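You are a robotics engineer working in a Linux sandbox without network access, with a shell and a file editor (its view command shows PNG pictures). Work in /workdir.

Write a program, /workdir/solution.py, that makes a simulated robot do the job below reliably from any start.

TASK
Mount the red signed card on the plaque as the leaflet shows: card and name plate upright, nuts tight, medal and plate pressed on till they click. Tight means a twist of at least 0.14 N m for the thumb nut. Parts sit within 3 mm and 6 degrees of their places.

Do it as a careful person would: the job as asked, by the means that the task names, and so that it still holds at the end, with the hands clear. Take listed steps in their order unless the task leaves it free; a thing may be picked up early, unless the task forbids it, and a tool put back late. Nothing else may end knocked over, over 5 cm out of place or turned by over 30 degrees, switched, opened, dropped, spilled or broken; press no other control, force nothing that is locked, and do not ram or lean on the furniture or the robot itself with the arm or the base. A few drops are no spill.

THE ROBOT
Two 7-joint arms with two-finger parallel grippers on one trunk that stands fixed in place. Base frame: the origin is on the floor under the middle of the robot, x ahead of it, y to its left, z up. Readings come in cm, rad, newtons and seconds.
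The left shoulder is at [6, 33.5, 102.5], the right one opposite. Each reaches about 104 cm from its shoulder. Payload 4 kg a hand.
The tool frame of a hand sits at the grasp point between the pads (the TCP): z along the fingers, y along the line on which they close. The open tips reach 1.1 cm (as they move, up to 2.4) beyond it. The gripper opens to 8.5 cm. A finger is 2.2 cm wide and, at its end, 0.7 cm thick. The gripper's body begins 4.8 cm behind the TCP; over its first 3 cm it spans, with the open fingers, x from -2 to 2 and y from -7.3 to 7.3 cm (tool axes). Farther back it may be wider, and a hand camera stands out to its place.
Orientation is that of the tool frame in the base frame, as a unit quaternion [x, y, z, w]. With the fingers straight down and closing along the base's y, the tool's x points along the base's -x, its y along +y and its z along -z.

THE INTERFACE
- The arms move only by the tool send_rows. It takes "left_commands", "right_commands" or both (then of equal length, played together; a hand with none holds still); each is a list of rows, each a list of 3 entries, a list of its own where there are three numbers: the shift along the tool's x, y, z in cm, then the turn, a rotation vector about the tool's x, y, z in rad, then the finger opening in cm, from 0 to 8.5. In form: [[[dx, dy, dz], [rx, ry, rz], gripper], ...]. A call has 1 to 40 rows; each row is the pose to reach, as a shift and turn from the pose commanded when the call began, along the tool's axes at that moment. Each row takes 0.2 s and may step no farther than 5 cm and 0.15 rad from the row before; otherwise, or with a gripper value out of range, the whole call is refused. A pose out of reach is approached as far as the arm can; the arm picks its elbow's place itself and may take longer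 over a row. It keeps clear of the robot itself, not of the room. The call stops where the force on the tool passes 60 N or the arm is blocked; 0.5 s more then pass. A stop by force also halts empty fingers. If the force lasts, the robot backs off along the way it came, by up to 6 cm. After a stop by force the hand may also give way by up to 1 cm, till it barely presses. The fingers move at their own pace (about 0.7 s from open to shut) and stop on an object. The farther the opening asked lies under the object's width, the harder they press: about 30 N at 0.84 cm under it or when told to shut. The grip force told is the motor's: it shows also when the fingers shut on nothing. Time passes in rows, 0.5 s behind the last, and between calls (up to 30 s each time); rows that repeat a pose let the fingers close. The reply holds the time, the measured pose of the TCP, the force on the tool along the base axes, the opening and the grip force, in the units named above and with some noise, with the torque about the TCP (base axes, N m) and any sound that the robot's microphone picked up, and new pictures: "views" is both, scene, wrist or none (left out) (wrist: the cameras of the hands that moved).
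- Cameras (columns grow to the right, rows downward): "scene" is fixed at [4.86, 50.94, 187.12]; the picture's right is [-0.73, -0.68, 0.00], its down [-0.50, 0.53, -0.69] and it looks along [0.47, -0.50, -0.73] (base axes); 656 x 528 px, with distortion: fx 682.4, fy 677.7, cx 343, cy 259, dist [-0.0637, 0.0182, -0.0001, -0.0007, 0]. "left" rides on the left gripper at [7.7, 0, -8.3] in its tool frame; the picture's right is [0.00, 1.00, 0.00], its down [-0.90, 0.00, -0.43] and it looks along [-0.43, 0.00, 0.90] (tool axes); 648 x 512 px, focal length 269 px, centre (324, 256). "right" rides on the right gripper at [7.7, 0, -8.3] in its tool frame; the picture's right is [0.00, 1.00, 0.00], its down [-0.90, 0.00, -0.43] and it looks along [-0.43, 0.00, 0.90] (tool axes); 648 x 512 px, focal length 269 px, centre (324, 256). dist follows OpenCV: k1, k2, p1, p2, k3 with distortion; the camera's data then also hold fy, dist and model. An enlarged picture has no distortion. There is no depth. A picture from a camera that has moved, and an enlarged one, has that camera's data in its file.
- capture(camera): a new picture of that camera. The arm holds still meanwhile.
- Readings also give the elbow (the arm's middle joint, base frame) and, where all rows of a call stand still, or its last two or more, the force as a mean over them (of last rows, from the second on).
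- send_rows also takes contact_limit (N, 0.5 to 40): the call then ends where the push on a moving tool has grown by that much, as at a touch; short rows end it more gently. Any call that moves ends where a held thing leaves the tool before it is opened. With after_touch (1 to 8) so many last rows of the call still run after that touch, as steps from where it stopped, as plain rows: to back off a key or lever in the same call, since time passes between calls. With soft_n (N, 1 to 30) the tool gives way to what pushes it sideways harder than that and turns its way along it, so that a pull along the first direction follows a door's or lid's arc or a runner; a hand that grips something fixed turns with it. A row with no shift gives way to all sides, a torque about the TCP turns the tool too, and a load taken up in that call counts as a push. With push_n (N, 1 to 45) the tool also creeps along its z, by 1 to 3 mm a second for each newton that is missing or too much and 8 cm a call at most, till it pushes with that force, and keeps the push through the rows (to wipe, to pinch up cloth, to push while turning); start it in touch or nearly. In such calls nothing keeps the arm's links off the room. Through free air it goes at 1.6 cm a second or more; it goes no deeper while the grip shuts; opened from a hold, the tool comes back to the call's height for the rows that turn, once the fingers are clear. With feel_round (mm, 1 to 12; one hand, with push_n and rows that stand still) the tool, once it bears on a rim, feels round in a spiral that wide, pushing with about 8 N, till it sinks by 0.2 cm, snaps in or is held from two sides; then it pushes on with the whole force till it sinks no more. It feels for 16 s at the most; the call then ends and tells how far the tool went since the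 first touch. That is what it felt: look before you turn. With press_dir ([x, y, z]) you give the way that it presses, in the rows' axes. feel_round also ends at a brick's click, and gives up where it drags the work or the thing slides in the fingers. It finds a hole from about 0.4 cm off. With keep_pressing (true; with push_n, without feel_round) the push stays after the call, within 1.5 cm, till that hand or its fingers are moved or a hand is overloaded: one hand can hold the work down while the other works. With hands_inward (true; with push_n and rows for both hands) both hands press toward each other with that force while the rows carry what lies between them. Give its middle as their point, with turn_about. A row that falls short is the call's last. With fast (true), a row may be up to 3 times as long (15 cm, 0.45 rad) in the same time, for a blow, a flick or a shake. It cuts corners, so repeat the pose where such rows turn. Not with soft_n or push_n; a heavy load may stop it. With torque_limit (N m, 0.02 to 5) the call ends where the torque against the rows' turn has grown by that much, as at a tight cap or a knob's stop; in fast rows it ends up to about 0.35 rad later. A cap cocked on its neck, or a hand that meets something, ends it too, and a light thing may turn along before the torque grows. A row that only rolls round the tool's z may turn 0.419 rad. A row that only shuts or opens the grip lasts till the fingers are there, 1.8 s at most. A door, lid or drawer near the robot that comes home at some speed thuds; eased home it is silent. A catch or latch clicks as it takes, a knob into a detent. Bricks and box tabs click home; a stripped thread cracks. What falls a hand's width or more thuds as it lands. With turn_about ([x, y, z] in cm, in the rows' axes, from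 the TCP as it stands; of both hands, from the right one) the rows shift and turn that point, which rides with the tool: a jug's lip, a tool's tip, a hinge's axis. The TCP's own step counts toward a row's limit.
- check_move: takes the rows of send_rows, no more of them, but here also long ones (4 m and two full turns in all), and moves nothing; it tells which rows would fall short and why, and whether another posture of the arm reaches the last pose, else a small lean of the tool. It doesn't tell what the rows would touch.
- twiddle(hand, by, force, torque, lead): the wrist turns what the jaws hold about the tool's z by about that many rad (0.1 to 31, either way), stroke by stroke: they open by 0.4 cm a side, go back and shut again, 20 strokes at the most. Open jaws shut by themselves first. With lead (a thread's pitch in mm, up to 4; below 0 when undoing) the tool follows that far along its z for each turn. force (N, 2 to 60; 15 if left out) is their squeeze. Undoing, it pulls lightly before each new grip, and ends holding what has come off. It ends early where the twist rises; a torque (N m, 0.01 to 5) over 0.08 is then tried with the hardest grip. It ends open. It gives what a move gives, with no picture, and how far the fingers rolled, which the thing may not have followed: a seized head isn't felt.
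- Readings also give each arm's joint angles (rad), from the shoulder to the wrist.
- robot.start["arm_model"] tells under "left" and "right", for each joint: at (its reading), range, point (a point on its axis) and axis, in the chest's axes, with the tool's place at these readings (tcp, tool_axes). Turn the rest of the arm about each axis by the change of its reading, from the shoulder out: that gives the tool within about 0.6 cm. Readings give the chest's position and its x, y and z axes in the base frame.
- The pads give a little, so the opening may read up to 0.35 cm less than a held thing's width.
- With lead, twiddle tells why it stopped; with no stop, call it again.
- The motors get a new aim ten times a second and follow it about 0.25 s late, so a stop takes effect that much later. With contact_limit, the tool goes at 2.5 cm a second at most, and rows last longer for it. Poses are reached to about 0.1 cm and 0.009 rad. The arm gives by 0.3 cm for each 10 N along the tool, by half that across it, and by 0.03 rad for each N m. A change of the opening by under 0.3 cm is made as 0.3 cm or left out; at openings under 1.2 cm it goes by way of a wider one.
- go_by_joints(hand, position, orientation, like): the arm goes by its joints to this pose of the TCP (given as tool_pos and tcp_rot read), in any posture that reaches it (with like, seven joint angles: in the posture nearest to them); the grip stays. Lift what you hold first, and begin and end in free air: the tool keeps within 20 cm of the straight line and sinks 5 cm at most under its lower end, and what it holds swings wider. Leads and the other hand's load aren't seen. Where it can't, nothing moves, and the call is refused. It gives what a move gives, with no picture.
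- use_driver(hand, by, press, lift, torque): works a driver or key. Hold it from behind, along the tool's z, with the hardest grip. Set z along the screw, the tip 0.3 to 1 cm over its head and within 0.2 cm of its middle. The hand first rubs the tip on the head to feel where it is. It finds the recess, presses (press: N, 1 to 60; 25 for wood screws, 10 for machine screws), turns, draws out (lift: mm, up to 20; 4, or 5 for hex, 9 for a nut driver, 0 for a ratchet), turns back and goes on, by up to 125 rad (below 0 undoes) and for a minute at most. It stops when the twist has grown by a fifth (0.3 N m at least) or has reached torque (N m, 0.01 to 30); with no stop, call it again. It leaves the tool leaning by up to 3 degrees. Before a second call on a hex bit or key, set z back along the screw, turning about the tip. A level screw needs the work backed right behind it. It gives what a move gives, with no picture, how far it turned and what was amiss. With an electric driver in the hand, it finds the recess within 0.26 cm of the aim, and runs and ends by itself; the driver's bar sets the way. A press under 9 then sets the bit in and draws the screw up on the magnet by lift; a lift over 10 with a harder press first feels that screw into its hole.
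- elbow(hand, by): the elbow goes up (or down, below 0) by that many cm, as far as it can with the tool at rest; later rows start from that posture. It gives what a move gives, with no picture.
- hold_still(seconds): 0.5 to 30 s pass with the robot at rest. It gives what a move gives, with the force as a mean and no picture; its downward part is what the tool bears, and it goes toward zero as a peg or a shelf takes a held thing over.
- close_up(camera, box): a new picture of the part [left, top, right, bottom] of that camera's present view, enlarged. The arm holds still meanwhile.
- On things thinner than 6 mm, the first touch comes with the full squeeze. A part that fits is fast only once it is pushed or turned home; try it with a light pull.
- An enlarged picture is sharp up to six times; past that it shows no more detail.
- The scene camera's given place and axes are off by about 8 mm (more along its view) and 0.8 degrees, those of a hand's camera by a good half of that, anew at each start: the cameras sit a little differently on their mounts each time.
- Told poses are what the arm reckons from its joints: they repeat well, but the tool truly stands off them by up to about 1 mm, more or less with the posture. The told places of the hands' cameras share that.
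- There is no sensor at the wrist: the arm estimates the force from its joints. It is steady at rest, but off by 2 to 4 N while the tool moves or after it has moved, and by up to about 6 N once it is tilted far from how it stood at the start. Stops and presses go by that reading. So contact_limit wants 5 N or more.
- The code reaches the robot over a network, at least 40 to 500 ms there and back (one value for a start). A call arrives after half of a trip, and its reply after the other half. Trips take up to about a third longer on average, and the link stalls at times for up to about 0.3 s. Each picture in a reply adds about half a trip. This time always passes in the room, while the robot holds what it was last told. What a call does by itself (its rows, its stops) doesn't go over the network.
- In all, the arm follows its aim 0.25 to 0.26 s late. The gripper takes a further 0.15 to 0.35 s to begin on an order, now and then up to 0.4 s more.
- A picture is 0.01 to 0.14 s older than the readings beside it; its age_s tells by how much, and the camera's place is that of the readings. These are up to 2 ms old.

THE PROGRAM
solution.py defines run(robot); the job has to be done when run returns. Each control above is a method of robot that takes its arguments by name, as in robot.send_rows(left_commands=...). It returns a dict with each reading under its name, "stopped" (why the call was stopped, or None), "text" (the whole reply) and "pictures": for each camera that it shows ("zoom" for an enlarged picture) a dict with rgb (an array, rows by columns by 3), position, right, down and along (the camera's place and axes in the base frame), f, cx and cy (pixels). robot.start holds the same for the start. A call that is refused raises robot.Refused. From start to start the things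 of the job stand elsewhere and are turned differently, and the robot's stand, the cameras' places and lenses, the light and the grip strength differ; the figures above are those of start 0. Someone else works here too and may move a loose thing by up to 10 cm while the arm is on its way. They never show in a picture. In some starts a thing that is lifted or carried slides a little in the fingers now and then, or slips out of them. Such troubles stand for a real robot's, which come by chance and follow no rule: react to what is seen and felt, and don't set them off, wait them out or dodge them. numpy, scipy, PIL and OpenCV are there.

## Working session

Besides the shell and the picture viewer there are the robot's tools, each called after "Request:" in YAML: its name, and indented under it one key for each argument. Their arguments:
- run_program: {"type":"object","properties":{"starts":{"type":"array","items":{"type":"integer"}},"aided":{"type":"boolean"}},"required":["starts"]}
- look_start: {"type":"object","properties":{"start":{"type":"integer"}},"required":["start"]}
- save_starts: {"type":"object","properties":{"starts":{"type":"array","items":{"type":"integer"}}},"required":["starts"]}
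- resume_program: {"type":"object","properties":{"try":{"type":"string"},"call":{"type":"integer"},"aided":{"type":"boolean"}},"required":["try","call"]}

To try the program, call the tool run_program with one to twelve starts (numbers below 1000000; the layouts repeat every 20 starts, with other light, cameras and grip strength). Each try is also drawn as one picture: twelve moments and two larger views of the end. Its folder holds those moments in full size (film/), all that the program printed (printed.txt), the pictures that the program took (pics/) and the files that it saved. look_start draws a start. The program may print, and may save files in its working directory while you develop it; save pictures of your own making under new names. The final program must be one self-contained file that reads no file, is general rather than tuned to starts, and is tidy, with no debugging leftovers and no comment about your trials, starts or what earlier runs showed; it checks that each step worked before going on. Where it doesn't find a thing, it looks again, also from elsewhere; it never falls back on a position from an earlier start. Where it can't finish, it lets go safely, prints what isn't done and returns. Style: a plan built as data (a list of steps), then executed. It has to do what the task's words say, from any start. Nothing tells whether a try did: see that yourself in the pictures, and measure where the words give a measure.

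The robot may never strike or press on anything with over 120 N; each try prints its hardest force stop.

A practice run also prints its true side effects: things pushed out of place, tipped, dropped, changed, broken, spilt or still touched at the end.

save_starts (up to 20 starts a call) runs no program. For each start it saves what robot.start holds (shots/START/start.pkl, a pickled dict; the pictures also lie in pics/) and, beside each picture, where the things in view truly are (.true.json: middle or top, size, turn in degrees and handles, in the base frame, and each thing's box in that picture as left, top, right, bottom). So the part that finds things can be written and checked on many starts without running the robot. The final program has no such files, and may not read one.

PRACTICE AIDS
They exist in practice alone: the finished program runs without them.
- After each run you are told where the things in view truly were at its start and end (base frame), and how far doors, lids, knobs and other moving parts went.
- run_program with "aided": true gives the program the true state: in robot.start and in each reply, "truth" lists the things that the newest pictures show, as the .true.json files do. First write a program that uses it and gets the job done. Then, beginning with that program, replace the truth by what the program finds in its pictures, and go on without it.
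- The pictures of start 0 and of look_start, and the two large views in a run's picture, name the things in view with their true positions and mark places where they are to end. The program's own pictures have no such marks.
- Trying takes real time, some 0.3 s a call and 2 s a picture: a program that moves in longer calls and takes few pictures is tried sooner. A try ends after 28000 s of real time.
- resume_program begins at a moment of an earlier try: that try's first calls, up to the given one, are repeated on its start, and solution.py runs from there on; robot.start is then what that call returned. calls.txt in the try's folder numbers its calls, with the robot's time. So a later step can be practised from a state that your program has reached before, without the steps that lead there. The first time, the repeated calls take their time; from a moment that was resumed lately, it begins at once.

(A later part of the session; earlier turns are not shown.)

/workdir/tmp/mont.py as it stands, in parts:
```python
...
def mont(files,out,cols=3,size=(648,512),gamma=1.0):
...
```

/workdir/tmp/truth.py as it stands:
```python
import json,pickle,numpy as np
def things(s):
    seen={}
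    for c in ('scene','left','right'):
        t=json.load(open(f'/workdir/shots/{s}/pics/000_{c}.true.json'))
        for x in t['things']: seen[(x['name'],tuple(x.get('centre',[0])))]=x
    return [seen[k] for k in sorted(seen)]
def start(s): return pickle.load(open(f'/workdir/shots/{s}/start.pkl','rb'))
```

```bash
cd /workdir && ls -la && cat build.py && cat src/10_base.py
```

```text
total 92
drwxr-xr-x 11 agent agent  4096 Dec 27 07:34 .
drwxr-xr-x 22 root  root   4096 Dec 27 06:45 ..
drwxr-xr-x  2 agent agent  4096 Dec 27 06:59 __pycache__
-rwxr-xr-x  1 agent agent   369 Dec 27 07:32 build.py
-rw-r--r--  1 agent agent 13380 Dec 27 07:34 core.py
drwxr-xr-x  2 agent agent  4096 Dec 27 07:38 data
drwxr-xr-x  2 agent agent  4096 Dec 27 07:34 dev
-rw-r--r--  1 agent agent  1875 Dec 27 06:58 lib0.py
drwxr-xr-x  2 agent agent  4096 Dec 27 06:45 pics
drwxr-xr-x 14 agent agent  4096 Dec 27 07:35 runs
drwxr-xr-x 22 agent agent  4096 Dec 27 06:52 shots
-rw-r--r--  1 agent agent 16923 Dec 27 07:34 solution.py
drwxr-xr-x  2 agent agent  4096 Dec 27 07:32 src
drwxr-xr-x  3 agent agent  4096 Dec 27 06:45 start0
drwxr-xr-x  3 agent agent  4096 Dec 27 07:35 tmp
#!/usr/bin/env python3
"""build.py [dev/driver.py] : concatenates src/*.py (and a dev driver) into solution.py; always writes core.py"""
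import sys,glob
s=''.join(open(f).read() for f in sorted(glob.glob('/workdir/src/*.py'))).rstrip()+'\n'
open('/workdir/core.py','w').write(s)
for d in sys.argv[1:]: s+='\n\n'+open(d).read()
open('/workdir/solution.py','w').write(s)
"""Mount the red signed card on the walnut plaque, in the order of the leaflet.

Lengths are in cm, angles in rad, forces in N. Poses are 4x4 matrices in the base frame. A part's
own frame has its origin in the middle of its top face, x along its reading direction and z out of
that face.
"""
from dataclasses import dataclass, field
from itertools import product

import cv2
import numpy as np
from scipy.ndimage import gaussian_filter1d
from scipy.optimize import least_squares
from scipy.spatial.transform import Rotation

UP = np.array([0.0, 0.0, 1.0])


class Setback(Exception):
    """An attempt went wrong in a way that looking and trying again may mend."""


# ---------------------------------------------------------------------------------------------
# Poses
# ---------------------------------------------------------------------------------------------

def shift(x=0.0, y=0.0, z=0.0):
    pose = np.eye(4)
    pose[:3, 3] = x, y, z
    return pose


def turn(x=0.0, y=0.0, z=0.0):
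    pose = np.eye(4)
    pose[:3, :3] = cv2.Rodrigues(np.array([x, y, z], float))[0]
    return pose


def inverse(pose):
    return np.linalg.inv(pose)


def apply(pose, points):
    return np.asarray(points, float) @ pose[:3, :3].T + pose[:3, 3]


def placed(pose, position):
    """The pose with its orientation kept and another position."""
    moved = pose.copy()
    moved[:3, 3] = position
    return moved


def rotvec(pose):
    return Rotation.from_matrix(pose[:3, :3]).as_rotvec()


def heading(pose):
    return np.arctan2(pose[1, 0], pose[0, 0])


def tilt(pose):
    """Angle between the pose's z axis and the vertical, either way up."""
    return np.arccos(min(1.0, abs(pose[2, 2])))


def unit(vectors):
    vectors = np.asarray(vectors, float)
    return vectors / np.maximum(np.linalg.norm(vectors, axis=-1, keepdims=True), 1e-9)


def wrap(angle):
    return (angle + np.pi) % (2 * np.pi) - np.pi


def swing(source, target):
    """The shortest turn that takes one direction to another."""
    axis = np.cross(source, target)
    return turn(*unit(axis) * np.arctan2(np.linalg.norm(axis), np.dot(source, target)))


def pointing_down(position, camera_side):
    """Tool pose with the fingers straight down and the camera towards the given heading."""
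    return shift(*position) @ turn(z=camera_side) @ turn(x=np.pi)


def corners(xs, ys, zs):
    return np.array(list(product(xs, ys, zs)), float)
```

```bash
cd /workdir && cat src/20_arm.py && cat dev/collect.py
```

```text
# ---------------------------------------------------------------------------------------------
# The hand's shape, its camera and the arm
# ---------------------------------------------------------------------------------------------

MAX_OPENING = 8.5
WRIST_ROLL_LIMIT = 2.85


def tip_reach(opening):
    """How far the fingertips stand beyond the TCP; they swing on a parallel linkage."""
    return np.sqrt(5.715 ** 2 - (opening / 2 - 0.58) ** 2) - 3.28


def finger_hulls(opening):
    """Convex pieces of the fingers, their links and the palm, in the tool frame."""
    gap, tip = opening / 2, tip_reach(opening)
    pad = np.vstack([corners((-1.1, 1.1), (gap, gap + 0.75), (tip,)),
                     corners((-1.1, 1.1), (gap, gap + 1.35), (tip - 1.6, tip - 3.8))])
    link = np.vstack([corners((-1.9, 1.9), (gap + 0.1, gap + 3.3), (tip - 3.9, tip - 5.4)),
                      corners((-2.0, 2.0), (0.7, 7.3), (-7.8,))])
    palm = corners((-3.6, 3.6), (-3.6, 3.6), (-6.3, -7.8))
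    return [pad, pad * [1, -1, 1], link, link * [1, -1, 1], palm]


class View:
    """One picture of a hand's camera, with the pose of the tool when it was taken."""

    def __init__(self, picture, tool, mount, opening):
        self.rgb = np.ascontiguousarray(picture["rgb"])
        self.focal = picture["f"]
        self.middle = np.array([picture["cx"], picture["cy"]])
        self.size = np.array(self.rgb.shape[1::-1])
        self.tool, self.camera = tool, tool @ mount
        self.eye = self.camera[:3, 3]
        self.open_to_view = np.ones(self.rgb.shape[:2], np.uint8)
        for hull in finger_hulls(opening):
            outline = np.clip(self.project(apply(tool, hull)), -2e4, 2e4).astype(np.int32)
            cv2.fillConvexPoly(self.open_to_view, cv2.convexHull(outline), 0)

    def project(self, points):
        local = (np.asarray(points, float) - self.eye) @ self.camera[:3, :3]
        return self.focal * local[..., :2] / np.maximum(local[..., 2:], 0.1) + self.middle

    def rays(self, pixels):
        flat = (np.asarray(pixels, float) - self.middle) / self.focal
        local = np.concatenate([flat, np.ones(flat.shape[:-1] + (1,))], -1)
        return unit(local @ self.camera[:3, :3].T)

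    def shows(self, pixels):
        """Which pixels lie in the picture and are not covered by the hand."""
        inside = np.all((pixels >= 1) & (pixels < self.size - 2), -1)
        index = np.clip(pixels, 0, self.size - 1).astype(int)
        return inside & (self.open_to_view[index[..., 1], index[..., 0]] > 0)

    def flatten(self, plane, shape, scale):
        """The picture as laid on a plane, and where it is valid.

        Columns run along the plane's x and rows along its y, `scale` pixels to the cm; the
        plane's origin is in the middle.
        """
        steps = plane[:3, :2] / scale
        origin = plane[:3, 3] - steps @ (np.array(shape) - 1) / 2 - self.eye
        lens = np.array([[self.focal, 0, self.middle[0]], [0, self.focal, self.middle[1]], [0, 0, 1]])
        warp = lens @ self.camera[:3, :3].T @ np.c_[steps, origin]
        shrink = self.focal / np.linalg.norm(plane[:3, 3] - self.eye) / scale
        source = cv2.GaussianBlur(self.rgb, (0, 0), 0.4 * shrink) if shrink > 1.5 else self.rgb
        flags = cv2.WARP_INVERSE_MAP | cv2.INTER_LINEAR
        image = cv2.warpPerspective(source, warp, shape, flags=flags, borderMode=cv2.BORDER_REPLICATE)
        valid = cv2.warpPerspective(self.open_to_view, warp, shape, flags=cv2.WARP_INVERSE_MAP)
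        columns, rows = np.meshgrid(np.arange(shape[0]), np.arange(shape[1]))
        ahead = warp[2, 0] * columns + warp[2, 1] * rows + warp[2, 2] > 0
        return image, (valid > 0) & ahead


def on_plane(plane, shape, scale, pixels):
    """Base-frame points of pixels in a picture made by View.flatten."""
    flat = (np.asarray(pixels, float) - (np.array(shape) - 1) / 2) / scale
    return plane[:3, 3] + flat @ plane[:3, :2].T


class Arm:
    """One arm: its readings, its reach, its moves and its camera."""

    def __init__(self, robot, name):
        self.robot, self.name = robot, name
        self.read(robot.start)
        self.grip = MAX_OPENING
        model = robot.start["arm_model"][name]
        chest = np.eye(4)
        chest[:3, :3] = np.transpose(robot.start["chest axes"])
        chest[:3, 3] = robot.start["chest position"]
        self.shoulder, elbow, wrist, tcp = apply(chest, [*model["point"][1:6:2], model["tcp"]])
        self.upper, self.fore, self.hand = np.linalg.norm(
            np.diff([self.shoulder, elbow, wrist, tcp], axis=0), axis=1)
        self.side = np.sign(self.shoulder[1])
        self.lens = robot.start["pictures"][name]
        camera = placed(np.eye(4), self.lens["position"])
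        camera[:3, :3] = Rotation.from_matrix(
            np.c_[self.lens["right"], self.lens["down"], self.lens["along"]]).as_matrix()
        self.mount = inverse(self.pose) @ camera

    def read(self, reply):
        self.reply = reply
        self.pose = placed(np.eye(4), reply[f"{self.name}_tool_pos"])
        self.pose[:3, :3] = Rotation.from_quat(reply[f"{self.name}_tcp_rot"]).as_matrix()
        self.joints = np.array(reply[f"{self.name}_joint angles"])
        self.opening = reply[f"{self.name}_opening"]
        self.squeeze = reply[f"{self.name}_grasp_force"]
        self.force = np.array(reply[f"{self.name}_wrist_force"])
        self.torque = np.array(reply[f"{self.name}_wrist_torque"])
        return reply

    @property
    def position(self):
        return self.pose[:3, 3]

    @property
    def roll(self):
        """Clockwise turn of the wrist from the middle of its range."""
        return self.side * self.joints[6]

    def links(self, pose):
        """With the elbow up: the vectors from the shoulder to the elbow and to the wrist."""
        span = pose[:3, 3] - self.hand * pose[:3, 2] - self.shoulder
        length = np.linalg.norm(span)
        along = span / length
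        run = min(self.upper, (length ** 2 + self.upper ** 2 - self.fore ** 2) / (2 * length))
        return along * run + unit(UP - along * along[2]) * np.sqrt(self.upper ** 2 - run ** 2), span

    def posture(self, pose):
        """With the elbow up: reach to spare (cm), the wrist's bend and the wrist's roll."""
        elbow, span = self.links(pose)
        length = np.linalg.norm(span)
        spare = min(self.upper + self.fore - length, length - 26.0)
        forearm = pose[:3, :3].T @ unit(span - elbow)
        return spare, np.arccos(np.clip(forearm[2], -1, 1)), -np.arctan2(forearm[1], forearm[0])

    def reaches(self, pose, margin=1.2):
        spare, bend, roll = self.posture(pose)
        return spare > margin and 0.35 < bend < 1.95 and abs(roll) < WRIST_ROLL_LIMIT

    def rolled_to(self, pose, roll):
        """The pose turned about its own z so that the wrist has the given roll."""
        return pose @ turn(z=roll - self.posture(pose)[2])

    def line(self, start, goal, step=4.5):
        """Poses along a straight line, turning the way round that the wrist's range allows."""
        first, last = self.posture(start)[2], self.posture(goal)[2]
        if np.allclose(start, self.pose):
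            first = self.roll + wrap(first - self.roll)
        lean = rotvec(swing(start[:3, 2], goal[:3, 2]))
        span = goal[:3, 3] - start[:3, 3]

        def at(share):
            pose = placed(turn(*lean * share) @ start, start[:3, 3] + span * share)
            return self.rolled_to(pose, first + (last - first) * share)

        probes = [at(share) for share in np.linspace(0, 1, 7)]
        steepest = max(np.linalg.norm(rotvec(inverse(a) @ b)) for a, b in zip(probes, probes[1:]))
        count = int(np.ceil(max(np.linalg.norm(span) / step, 6 * steepest / 0.135, 1)))
        return [at(index / count) for index in range(1, count + 1)]

    def rows(self, steps, **options):
        """Send poses given in the tool's present frame, each with its finger opening."""
        rows = [[pose[:3, 3].tolist(), rotvec(pose).tolist(), float(opening)] for pose, opening in steps]
        self.grip = rows[-1][2]
        return self.read(self.robot.send_rows(**{f"{self.name}_commands": rows}, **options))

    def follow(self, path, opening=None, **options):
        """Go through base-frame poses; tell whether the last one was reached without a stop."""
        opening = self.grip if opening is None else opening
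        origin = self.pose
        for index in range(0, len(path), 20):
            part = path[index:index + 20]
            reply = self.rows([(inverse(origin) @ pose, opening) for pose in part], **options)
            if reply["stopped"]:
                return False
            origin = part[-1]
        return True

    def move(self, goal, opening=None, step=4.5, **options):
        return self.follow(self.line(self.pose, goal, step), opening, **options)

    def unwind(self, goal):
        """Go to an upright pose in free air by the joints, ending with the elbow up."""
        elbow, span = self.links(goal)
        _, bend, roll = self.posture(goal)
        like = [-self.side * np.arctan2(span[1], span[0]),
                np.arctan2(elbow @ unit(span * [1, 1, 0]), elbow[2]), 0.0,
                np.arccos(unit(elbow) @ unit(span - elbow)), 0.0, bend, self.side * roll]
        try:
            self.read(self.robot.go_by_joints(
                hand=self.name, position=goal[:3, 3].tolist(), like=[float(angle) for angle in like],
                orientation=Rotation.from_matrix(goal[:3, :3]).as_quat().tolist()))
        except self.robot.Refused:
            return False
        return True

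    def settle(self, goal, tolerance=0.025):
        """Correct what is left between the measured pose and the goal."""
        for _ in range(5):
            error = inverse(self.pose) @ goal
            if np.linalg.norm(error[:3, 3]) < tolerance and np.linalg.norm(rotvec(error)) < 0.005:
                return
            self.move(goal)

    def fingers(self, opening):
        return self.rows([(np.eye(4), opening)])

    def rest(self, seconds=0.5):
        return self.read(self.robot.hold_still(seconds=seconds))

    def look(self, points=None):
        """A picture of the whole view, or an enlarged one that just holds the given points."""
        if points is None:
            picture = self.robot.capture(camera=self.name)["pictures"][self.name]
        else:
            whole = View(self.lens, self.pose, self.mount, self.opening)
            pixels = np.clip(whole.project(points), 0, whole.size)
            low, high = pixels.min(0), pixels.max(0)
            size = whole.size * np.clip(((high - low) / whole.size).max(), 1 / 6, 1)
            low = np.clip((low + high - size) / 2, 0, whole.size - size)
            box = [int(value) for value in (*low, *(low + size))]
            picture = self.robot.close_up(camera=self.name, box=box)["pictures"]["zoom"]
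        return View(picture, self.pose, self.mount, self.opening)


import os,pickle,sys,time
sys.path.insert(0,'/workdir/tmp')
from truth import things
def run(robot):
    s=int(os.getcwd().split('start')[-1]); T=things(s%20); t0=time.time()
    A={h:Arm(robot,h) for h in('left','right')}; log=[]
    def rec(a,tag,pts=None,box=None):
        if box is not None: r=robot.close_up(camera=a.name,box=box); p=r['pictures']['zoom']
        else:
            got=[]; orig=robot.close_up
            class P:
                Refused=robot.Refused
                def close_up(s,**k): got.append(robot.close_up(**k)); return got[0]
                def capture(s,**k): got.append(robot.capture(**k)); return got[0]
            a.robot=P(); a.look(pts); a.robot=robot; r=got[0]; p=list(r['pictures'].values())[0]
        log.append(dict(tag=tag,hand=a.name,tool=a.pose,opening=a.opening,pic=p,mount=a.mount,truth=r.get('truth'),q=a.joints))
    def go(a,goal):
        ok=a.follow(a.line(a.pose,goal)+[goal])
        if not ok or np.linalg.norm(a.position-goal[:3,3])>0.5: print('SHORT',a.name,np.round(goal[:3,3],1),a.joints,[l[:150] for l in a.reply['text'].split('\n') if 'row' in l])
    home={h:pointing_down([33,a.side*30,117],0) for h,a in A.items()}
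    for h,a in A.items():
        if not a.unwind(home[h]): print('refused',h); go(a,home[h])
        rec(a,'home')
    get=lambda n:[t for t in T if t['name']==n]
    P=np.array(get('walnut plaque')[0]['centre'])
    for h,dys in(('left',(32,12)),('right',(-30,-8))):
        a=A[h]
        for dy in dys:
            g=pointing_down([P[0]-4,np.clip(P[1]+dy,-36,45),115],0)
            while a.posture(g)[0]<2: g[:2,3]-=unit(g[:2,3]-a.shoulder[:2])
            go(a,g); rec(a,'survey',box=[81,0,567,384])
        X=np.array(get('card bed')[0]['centre'])+[-5,3,0] if h=='left' else np.mean([t['centre'] for t in get('signed card')],0)+[-4,0,0]
        eye=np.array([X[0],X[1],115.])
        def station(roll,rx,ry,d):
            g=a.rolled_to(pointing_down(eye,0),a.side*roll)
            g=turn(z=0)@g@turn(rx,ry,0)
            return placed(g,eye+d-g[:3,:3]@a.mount[:3,3])
        spec=[(0.1,0,0,[0,0,0]),(1.3,0,0,[0,0,0]),(1.3,0.3,0,[0,0,0]),(1.3,-0.3,0,[0,0,0]),(1.3,0,0.3,[0,0,0]),(1.3,0,0,[0,4,0]),(1.3,0,0,[-4,-3,0]),(2.5,0,0,[0,0,0])]
        while min(a.posture(station(*x))[0] for x in spec)<2: eye[:2]-=unit(eye[:2]-a.shoulder[:2])
        for x in spec:
            go(a,station(*x)); a.rest(); rec(a,'cal',apply(shift(eye[0],eye[1],95),corners((-9,9),(-9,9),(0,))))
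        names=['card bed','acrylic cover','thumb nut'] if h=='left' else ['walnut plaque','signed card','football medal','name plate']
        for n in names:
            for t in get(n)[:1] if n=='signed card' and 0 else get(n):
                if n=='signed card' and t['centre'][1]>np.mean([u['centre'][1] for u in get(n)]): continue
                X=np.array(t['centre']); rad=np.linalg.norm(t['size'][:2])/2+1; big=rad>5
                for sd in(-1,1):
                    g=a.rolled_to(pointing_down(X,0),a.side*2.5)@shift(-2 if not big else -4,4.5*sd,-(9 if not big else 12 if rad<10 else 16))
                    while a.posture(g)[0]<2 or g[0,3]>P[0]+6+0.4*(g[2,3]-100) and abs(g[1,3]-P[1])<34: g[:2,3]-=unit(g[:2,3]-a.shoulder[:2])
                    g=a.rolled_to(g,a.side*2.5)
                    go(a,g); rec(a,(n,tuple(X)),apply(shift(*X),corners((-rad,rad),(-rad,rad),(0,))*(0.8 if big else 1)))
        go(a,home[h]); print(h,a.joints)
    print('real',round(time.time()-t0),'clock',a.reply['clock'])
    pickle.dump(log,open(f'/workdir/data/c{s}.pkl','wb'))
```

```bash
cd /workdir && ls runs runs/010_start30 runs/010_start30/film && cat runs/010_start30/printed.txt && cat runs/010_start30/calls.txt | cut -c1-220 | head -30; cat tmp/truth.py; cat tmp/ba.py; cat tmp/mont.py
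```

```text
runs:
002_start0
003_start0
004_start0
005_start0
006_start0
007_start0
008_start0
009_start0
010_start22
010_start23
010_start30
010_start37

runs/010_start30:
calls.txt
film
film.png
pics
printed.txt
solution.py

runs/010_start30/film:
00_0s.png
01_15s.png
02_26s.png
03_33s.png
04_43s.png
05_55s.png
06_70s.png
07_81s.png
08_93s.png
09_103s.png
10_116s.png
11_123s.png
left [-0.101 -0.089 -0.182  1.545 -0.016  1.686 -0.082]
SHORT right [ 51.3 -24.  115. ] [-0.74  -0.03  -0.08   1.504  0.188  1.62  -1.253] ['stopped in row 5 (right hand): the arm was blocked (hand on something outside); the commanded pose is now the measured one']
SHORT right [ 51.3  -2.  115. ] [-0.597 -0.093 -0.175  1.567  0.312  1.632 -1.107] ['stopped in row 5 (right hand): the arm was blocked (hand on something outside); the commanded pose is now the measured one']
SHORT right [ 45.4 -25.5 106.6] [-0.574 -0.161 -0.136  1.667  0.155  1.492 -0.695] ['stopped in row 7 (right hand): the force on the tool passed its limit at 68 N (the readings are from after the stop); the commanded pose is now the me']
SHORT right [ 52.3 -30.7 106.6] [-0.579 -0.218 -0.051  1.724  0.086  1.401 -0.412] ['stopped in row 4 (right hand): the force on the tool passed its limit at 68 N (the readings are from after the stop); the commanded pose is now the me']
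SHORT right [ 49.8 -30.6 107. ] [-0.564 -0.257  0.054  1.772  0.089  1.316 -0.035] ['stopped in row 5 (right hand): the force on the tool passed its limit at 68 N (the readings are from after the stop); the commanded pose is now the me']
SHORT right [ 54.7 -30.9 107. ] [-0.504 -0.297  0.195  1.827  0.045  1.194  0.387] ['stopped in row 5 (right hand): the force on the tool passed its limit at 67 N (the readings are from after the stop); the commanded pose is now the me']
SHORT right [ 52.4 -27.9 104.7] [-0.436 -0.309  0.3    1.862 -0.075  1.157  0.714] ['stopped in row 4 (right hand): the force on the tool passed its limit at 66 N (the readings are from after the stop); the commanded pose is now the me']
SHORT right [ 52.3 -26.7 106.6] [-0.29  -0.262  0.134  1.861  0.218  1.194  0.911] ['stopped in row 7 (right hand): the arm was blocked (hand on something outside); the commanded pose is now the measured one']
SHORT right [ 48.3 -33.7 106.6] [-0.241 -0.264  0.143  1.866  0.288  1.223  1.07 ] ['stopped in row 5 (right hand): the arm was blocked (hand on something outside); the commanded pose is now the measured one']
SHORT right [ 59.7 -26.3 106.6] [-0.166 -0.199  0.129  1.789  0.48   1.405  1.388] ['stopped in row 5 (right hand): the arm was blocked (hand on something outside); the commanded pose is now the measured one']
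SHORT right [ 55.2  -1.1 111.3] [ 0.466  0.78  -0.386  0.531  0.267  1.868  2.407] []
right [ 0.11  -0.096  0.003  1.553  0.003  1.682 -0.099]
real 176 clock 122.7
1 9.3 s go_by_joints
2 9.5 s capture
3 12.9 s go_by_joints
4 13.0 s capture
5 15.0 s send_rows
6 15.1 s close_up
7 17.0 s send_rows
8 17.2 s close_up
9 18.9 s send_rows
10 20.1 s hold_still
11 20.3 s close_up
12 23.2 s send_rows
13 24.4 s hold_still
14 24.5 s close_up
15 26.2 s send_rows
16 27.4 s hold_still
17 27.5 s close_up
18 29.4 s send_rows
19 30.6 s hold_still
20 30.8 s close_up
21 32.5 s send_rows
22 33.7 s hold_still
23 33.8 s close_up
24 35.4 s send_rows
25 36.7 s hold_still
26 36.8 s close_up
27 38.1 s send_rows
28 39.3 s hold_still
29 39.5 s close_up
30 42.2 s send_rows
import json,pickle,numpy as np
def things(s):
    seen={}
    for c in ('scene','left','right'):
        t=json.load(open(f'/workdir/shots/{s}/pics/000_{c}.true.json'))
        for x in t['things']: seen[(x['name'],tuple(x.get('centre',[0])))]=x
    return [seen[k] for k in sorted(seen)]
def start(s): return pickle.load(open(f'/workdir/shots/{s}/start.pkl','rb'))
import pickle,cv2,numpy as np,sys
from scipy.spatial.transform import Rotation as Rot
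from scipy.optimize import least_squares
log=pickle.load(open(sys.argv[1],'rb'))
A0=np.array([[0,1,0],[-.9034,0,-.4288],[-.4288,0,.9034]]).T; C0=np.array([7.7,0,-8.39])
def orth(M):
    u,_,v=np.linalg.svd(M); return u@v
views=[]
for name,h,tp,tq,q,p in log:
    Rc=orth(np.c_[p['right'],p['down'],p['along']]); Rt=Rot.from_quat(tq).as_matrix()
    views.append(dict(p=p,cam=(np.array(p['position']),Rc),tool=(np.array(tp)+Rt@C0,Rt@orth(A0))))
# ortho + KLT
S=50; x0,y0=50,-39; N=(1000,600)
def ortho(v):
    C,R=v['cam']; p=v['p']; K=np.array([[p['f'],0,p['cx']],[0,p['f'],p['cy']],[0,0,1]])
    H=K@R.T@np.array([[0,1/S,x0-C[0]],[1/S,0,y0-C[1]],[0,0,95.3-C[2]]])
    g=cv2.cvtColor(p['rgb'],cv2.COLOR_RGB2GRAY)
    return cv2.warpPerspective(g,H,N,flags=cv2.INTER_CUBIC|cv2.WARP_INVERSE_MAP),H
O=[ortho(v) for v in views]
ref=O[0][0]; cv2.imwrite('/workdir/tmp/o.png',np.vstack([O[0][0],O[8][0]]))
pts=cv2.goodFeaturesToTrack(ref,120,0.05,25)[:,0]
obs=[]
for i,(o,H) in enumerate(O):
    for j,(u,v) in enumerate(pts.astype(int)):
        if min(u,v)<90 or u>N[0]-90 or v>N[1]-90: continue
        t=ref[v-25:v+26,u-25:u+26]; w=o[v-90:v+91,u-90:u+91]
        m=cv2.matchTemplate(w,t,cv2.TM_CCOEFF_NORMED); _,mx,_,(a,b)=cv2.minMaxLoc(m)
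        if mx<0.9 or min(a,b)<1 or max(a,b)>m.shape[0]-2: continue
        da=(m[b,a-1]-m[b,a+1])/2/(m[b,a-1]+m[b,a+1]-2*mx); db=(m[b-1,a]-m[b+1,a])/2/(m[b-1,a]+m[b+1,a]-2*mx)
        x=H@[u+a+da-65,v+b+db-65,1]; p=views[i]['p']
        obs.append((i,j,(x[0]/x[2]-p['cx'])/p['f'],(x[1]/x[2]-p['cy'])/p['f']))
obs=np.array(obs); I=obs[:,0].astype(int); J=obs[:,1].astype(int)
cnt=np.bincount(J); keep=cnt[J]>=6; obs=obs[keep]; I=I[keep]; J=J[keep]; uj,J=np.unique(J,return_inverse=True)
print(len(obs),np.bincount(I))
for src in('cam','tool'):
  for usef in (0,1):
    Cs=np.array([v[src][0] for v in views]); Rs=np.array([v[src][1] for v in views])
    def solve(x):
        R=Rs@Rot.from_rotvec(x[3:6]).as_matrix(); C=Cs+Rs@x[:3]
        k=1+usef*x[6]
        d=np.einsum('nij,nj->ni',R[I],np.c_[obs[:,2]*k,obs[:,3]*k,np.ones(len(I))]); d/=np.linalg.norm(d,axis=1)[:,None]
        P=np.eye(3)-d[:,:,None]*d[:,None,:]; M=np.zeros((len(uj),3,3)); b=np.zeros((len(uj),3))
        np.add.at(M,J,P); np.add.at(b,J,np.einsum('nij,nj->ni',P,C[I])); X=np.linalg.solve(M,b[...,None])[...,0]
        return np.einsum('nij,nj->ni',P,X[J]-C[I]),X
    r=least_squares(lambda x:solve(x)[0].ravel(),np.zeros(7),loss='soft_l1',f_scale=0.02,x_scale=[.1,.1,.1,.01,.01,.01,.01])
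    e,X=solve(r.x)
    print(src,np.round(r.x,4),'med err mm',10*np.median(np.linalg.norm(e,axis=1)),'z',np.median(X[:,2]))
    print('  ',[np.round(10*np.median(e[I==i],axis=0),2)[:2].tolist() for i in range(len(views))])
import sys,cv2,numpy as np
def mont(files,out,cols=3,size=(648,512),gamma=1.0):
    L=[]
    for f in files:
        im=cv2.imread(f) if isinstance(f,str) else f
        im=cv2.resize(im,size,interpolation=cv2.INTER_AREA)
        if gamma!=1: im=(255*(im/255.)**gamma).astype(np.uint8)
        if isinstance(f,str): cv2.putText(im,f.split('/')[-1][:-4],(5,18),0,0.6,(0,255,255),1)
        L.append(im)
    while len(L)%cols: L.append(L[0]*0)
    cv2.imwrite(out,np.vstack([np.hstack(L[i:i+cols]) for i in range(0,len(L),cols)]))
if __name__=='__main__': mont(sys.argv[3:],sys.argv[1],int(sys.argv[2]))
```

View /workdir/start0/pics/000_scene.png

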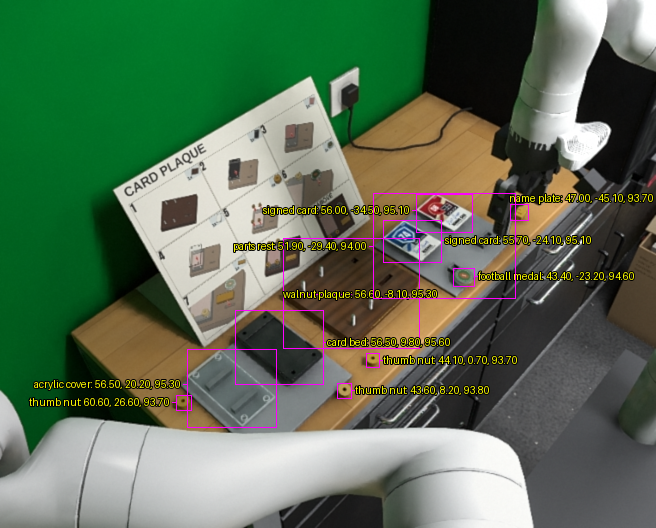

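View /workdir/runs/010_start30/film.png

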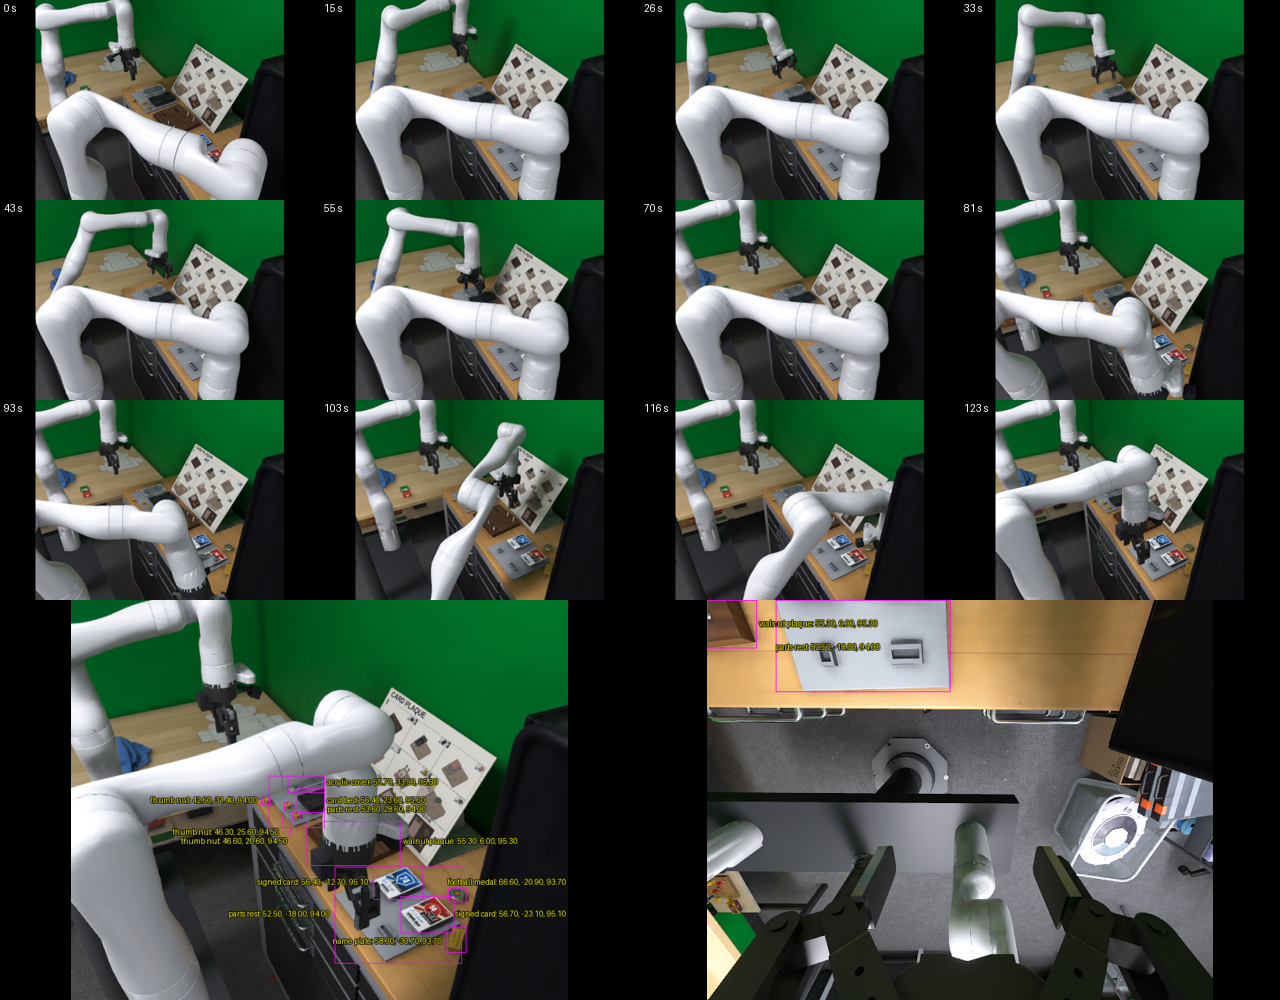

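```bash
cd /workdir && python3 -c "
import pickle,numpy as np
np.set_printoptions(precision=2,suppress=True)
L=pickle.load(open('data/c30.pkl','rb'))
for e in L: print(e['tag'] if isinstance(e['tag'],str) else e['tag'][0],e['hand'],e['tool'][:3,3],e['q'])
import sys; sys.path.insert(0,'tmp')
from truth import *
for s in range(20):
    st=start(s); print(s,st['left_tool_pos'],st['right_tool_pos'],st['chest position'])
"
```

```text
home left [ 32.97  30.05 116.97] [ 0.04 -0.1  -0.06  1.55 -0.    1.68 -0.1 ]
home right [ 28.18 -56.53 116.35] [-0.79  0.01 -0.07  1.48  0.1   1.63 -1.5 ]
survey left [ 51.36  37.95 114.96] [-0.09  0.35  0.05  1.09 -0.02  1.7   0.13]
survey left [ 51.23  18.02 115.01] [ 0.3   0.41 -0.04  1.01  0.02  1.72 -0.33]
cal left [ 43.88  28.46 106.67] [ 0.08  0.18 -0.04  1.59  0.01  1.38  0.12]
cal left [ 50.59  34.33 106.76] [-0.15  0.33 -0.17  1.4   0.06  1.42  1.43]
cal left [ 52.95  34.54 107.01] [-0.17  0.18 -0.18  1.62  0.07  1.04  1.42]
cal left [ 48.06  33.98 107.03] [-0.13  0.5  -0.17  1.17  0.04  1.78  1.43]
cal left [ 50.83  31.51 104.72] [-0.33  0.35 -0.23  1.48 -0.23  1.33  1.62]
cal left [ 50.54  38.27 106.66] [-0.24  0.34 -0.17  1.38  0.05  1.42  1.52]
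cal left [ 46.56  31.3  106.7 ] [-0.12  0.25 -0.21  1.51  0.05  1.39  1.36]
cal left [ 58.22  30.12 106.69] [-0.17  0.56 -0.43  1.08  0.22  1.54  2.44]
card bed left [ 61.91  21.29 107.55] [ 0.04  0.69 -0.43  0.81  0.28  1.67  2.37]
card bed left [ 58.02  29.41 107.64] [-0.15  0.55 -0.43  1.06  0.21  1.57  2.36]
acrylic cover left [ 61.63  32.86 107.34] [-0.17  0.65 -0.39  0.9   0.24  1.63  2.38]
acrylic cover left [ 56.14  40.   107.27] [-0.35  0.5  -0.38  1.14  0.18  1.52  2.38]
thumb nut left [ 46.75  28.64 103.1 ] [-0.27  0.3  -0.5   1.59  0.15  1.28  2.36]
thumb nut left [ 41.84  36.34 102.97] [-0.46  0.17 -0.42  1.74  0.07  1.25  2.45]
thumb nut left [ 50.18  22.46 103.44] [-0.1   0.41 -0.5   1.43  0.19  1.36  2.34]
thumb nut left [ 46.03  30.64 103.52] [-0.29  0.27 -0.45  1.61  0.12  1.28  2.39]
thumb nut left [ 49.99  17.08 103.46] [ 0.    0.45 -0.54  1.38  0.23  1.38  2.31]
thumb nut left [ 47.01  25.64 103.48] [-0.2   0.32 -0.51  1.56  0.15  1.3   2.37]
thumb nut left [ 68.21  40.11 102.74] [-0.21  0.87 -0.34  0.61  0.26  1.69  2.41]
thumb nut left [ 61.75  46.35 102.74] [-0.39  0.69 -0.35  0.96  0.21  1.52  2.38]
survey right [ 27.37 -56.63 117.18] [-0.74 -0.03 -0.08  1.5   0.19  1.62 -1.25]
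survey right [ 28.02 -52.74 118.02] [-0.6  -0.09 -0.17  1.57  0.31  1.63 -1.11]
cal right [ 30.11 -49.18 115.87] [-0.56 -0.15 -0.15  1.66  0.19  1.51 -0.7 ]
cal right [ 30.11 -49.98 115.59] [-0.58 -0.21 -0.07  1.72  0.11  1.41 -0.42]
cal right [ 28.9  -52.59 115.66] [-0.56 -0.25  0.03  1.76  0.12  1.34 -0.05]
cal right [ 29.21 -54.93 115.52] [-0.51 -0.29  0.16  1.82  0.09  1.21  0.36]
cal right [ 30.65 -53.42 114.91] [-0.44 -0.3   0.28  1.85 -0.04  1.17  0.7 ]
cal right [ 31.84 -51.7  113.53] [-0.28 -0.25  0.13  1.85  0.23  1.21  0.93]
cal right [ 30.15 -53.34 113.98] [-0.23 -0.23  0.12  1.83  0.37  1.29  1.08]
cal right [ 28.47 -54.81 115.71] [-0.16 -0.19  0.12  1.78  0.5   1.42  1.39]
walnut plaque right [ 55.36  -1.14 110.67] [ 0.47  0.78 -0.39  0.53  0.27  1.87  2.41]
walnut plaque right [ 51.48   4.3  111.28] [ 0.59  0.78 -0.39  0.52  0.29  1.88  2.4 ]
signed card right [ 58.37 -28.9  107.06] [-0.07  0.54 -0.27  1.06  0.13  1.55  2.41]
signed card right [ 62.26 -20.69 107.06] [ 0.1   0.7  -0.29  0.8   0.19  1.67  2.4 ]
football medal right [ 61.54 -26.53 102.79] [-0.02  0.64 -0.28  1.03  0.17  1.49  2.4 ]
football medal right [ 61.55 -19.7  102.64] [ 0.09  0.68 -0.31  0.98  0.19  1.51  2.39]
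name plate right [ 57.73 -35.5  102.68] [-0.18  0.53 -0.23  1.22  0.11  1.4   2.42]
name plate right [ 61.78 -28.02 102.68] [-0.04  0.65 -0.26  1.02  0.15  1.49  2.4 ]
0 [34.27, 53.69, 119.34] [33.47, -17.13, 121.37] [0.01, -0.0, 102.48]
1 [45.86, 3.92, 115.06] [31.15, -33.81, 123.15] [-0.01, 0.0, 102.48]
2 [36.81, 7.66, 115.18] [37.14, -27.08, 118.08] [-0.0, 0.01, 102.47]
3 [36.52, 8.95, 115.23] [38.73, -24.68, 115.17] [0.02, -0.01, 102.49]
4 [32.84, 18.31, 120.66] [42.93, -16.47, 115.11] [0.0, -0.01, 102.47]
5 [32.45, 19.1, 118.87] [35.45, -12.56, 115.09] [-0.01, 0.0, 102.49]
6 [36.48, 9.17, 115.13] [32.74, -18.56, 120.88] [0.01, 0.01, 102.49]
7 [32.64, 18.66, 120.49] [42.84, -16.75, 115.13] [-0.01, 0.01, 102.47]
8 [36.94, 7.11, 115.12] [40.72, -21.31, 115.13] [-0.01, 0.0, 102.48]
9 [45.95, 0.49, 115.07] [44.33, -44.45, 115.15] [-0.0, -0.01, 102.48]
10 [32.66, 18.69, 120.15] [26.37, -61.5, 115.23] [0.0, -0.0, 102.47]
11 [35.66, 11.76, 118.49] [35.87, -11.25, 115.08] [0.0, -0.0, 102.48]
12 [45.54, 6.13, 115.21] [33.53, -17.02, 121.49] [-0.0, 0.01, 102.49]
13 [35.95, 11.11, 115.1] [35.43, -12.69, 115.1] [0.01, 0.01, 102.48]
14 [36.37, 9.63, 115.21] [32.19, -19.42, 121.12] [-0.03, -0.01, 102.47]
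15 [33.1, 55.21, 115.07] [42.55, -17.5, 115.1] [0.0, -0.02, 102.47]
16 [33.82, 16.6, 122.84] [42.81, -16.82, 115.14] [-0.0, 0.01, 102.49]
17 [40.52, 21.71, 115.24] [35.58, -12.17, 117.21] [-0.0, 0.01, 102.48]
18 [36.8, 7.8, 115.18] [31.36, -20.84, 122.41] [0.01, 0.0, 102.49]
19 [34.88, 14.18, 122.07] [34.9, -14.04, 120.9] [-0.0, -0.02, 102.49]
```

```bash
cd /workdir
python3 -c "
import pickle,numpy as np,cv2,sys
sys.path.insert(0,'tmp')
from mont import mont
L=[]
for s in (22,23,37):
    for e in pickle.load(open(f'data/c{s}.pkl','rb')):
        if e['tag'] in('home','survey'): L.append(e['pic']['rgb'][...,::-1].copy())
mont(L[:12],'tmp/a.png',3,(540,426))
"
```

```text
(no output)
```

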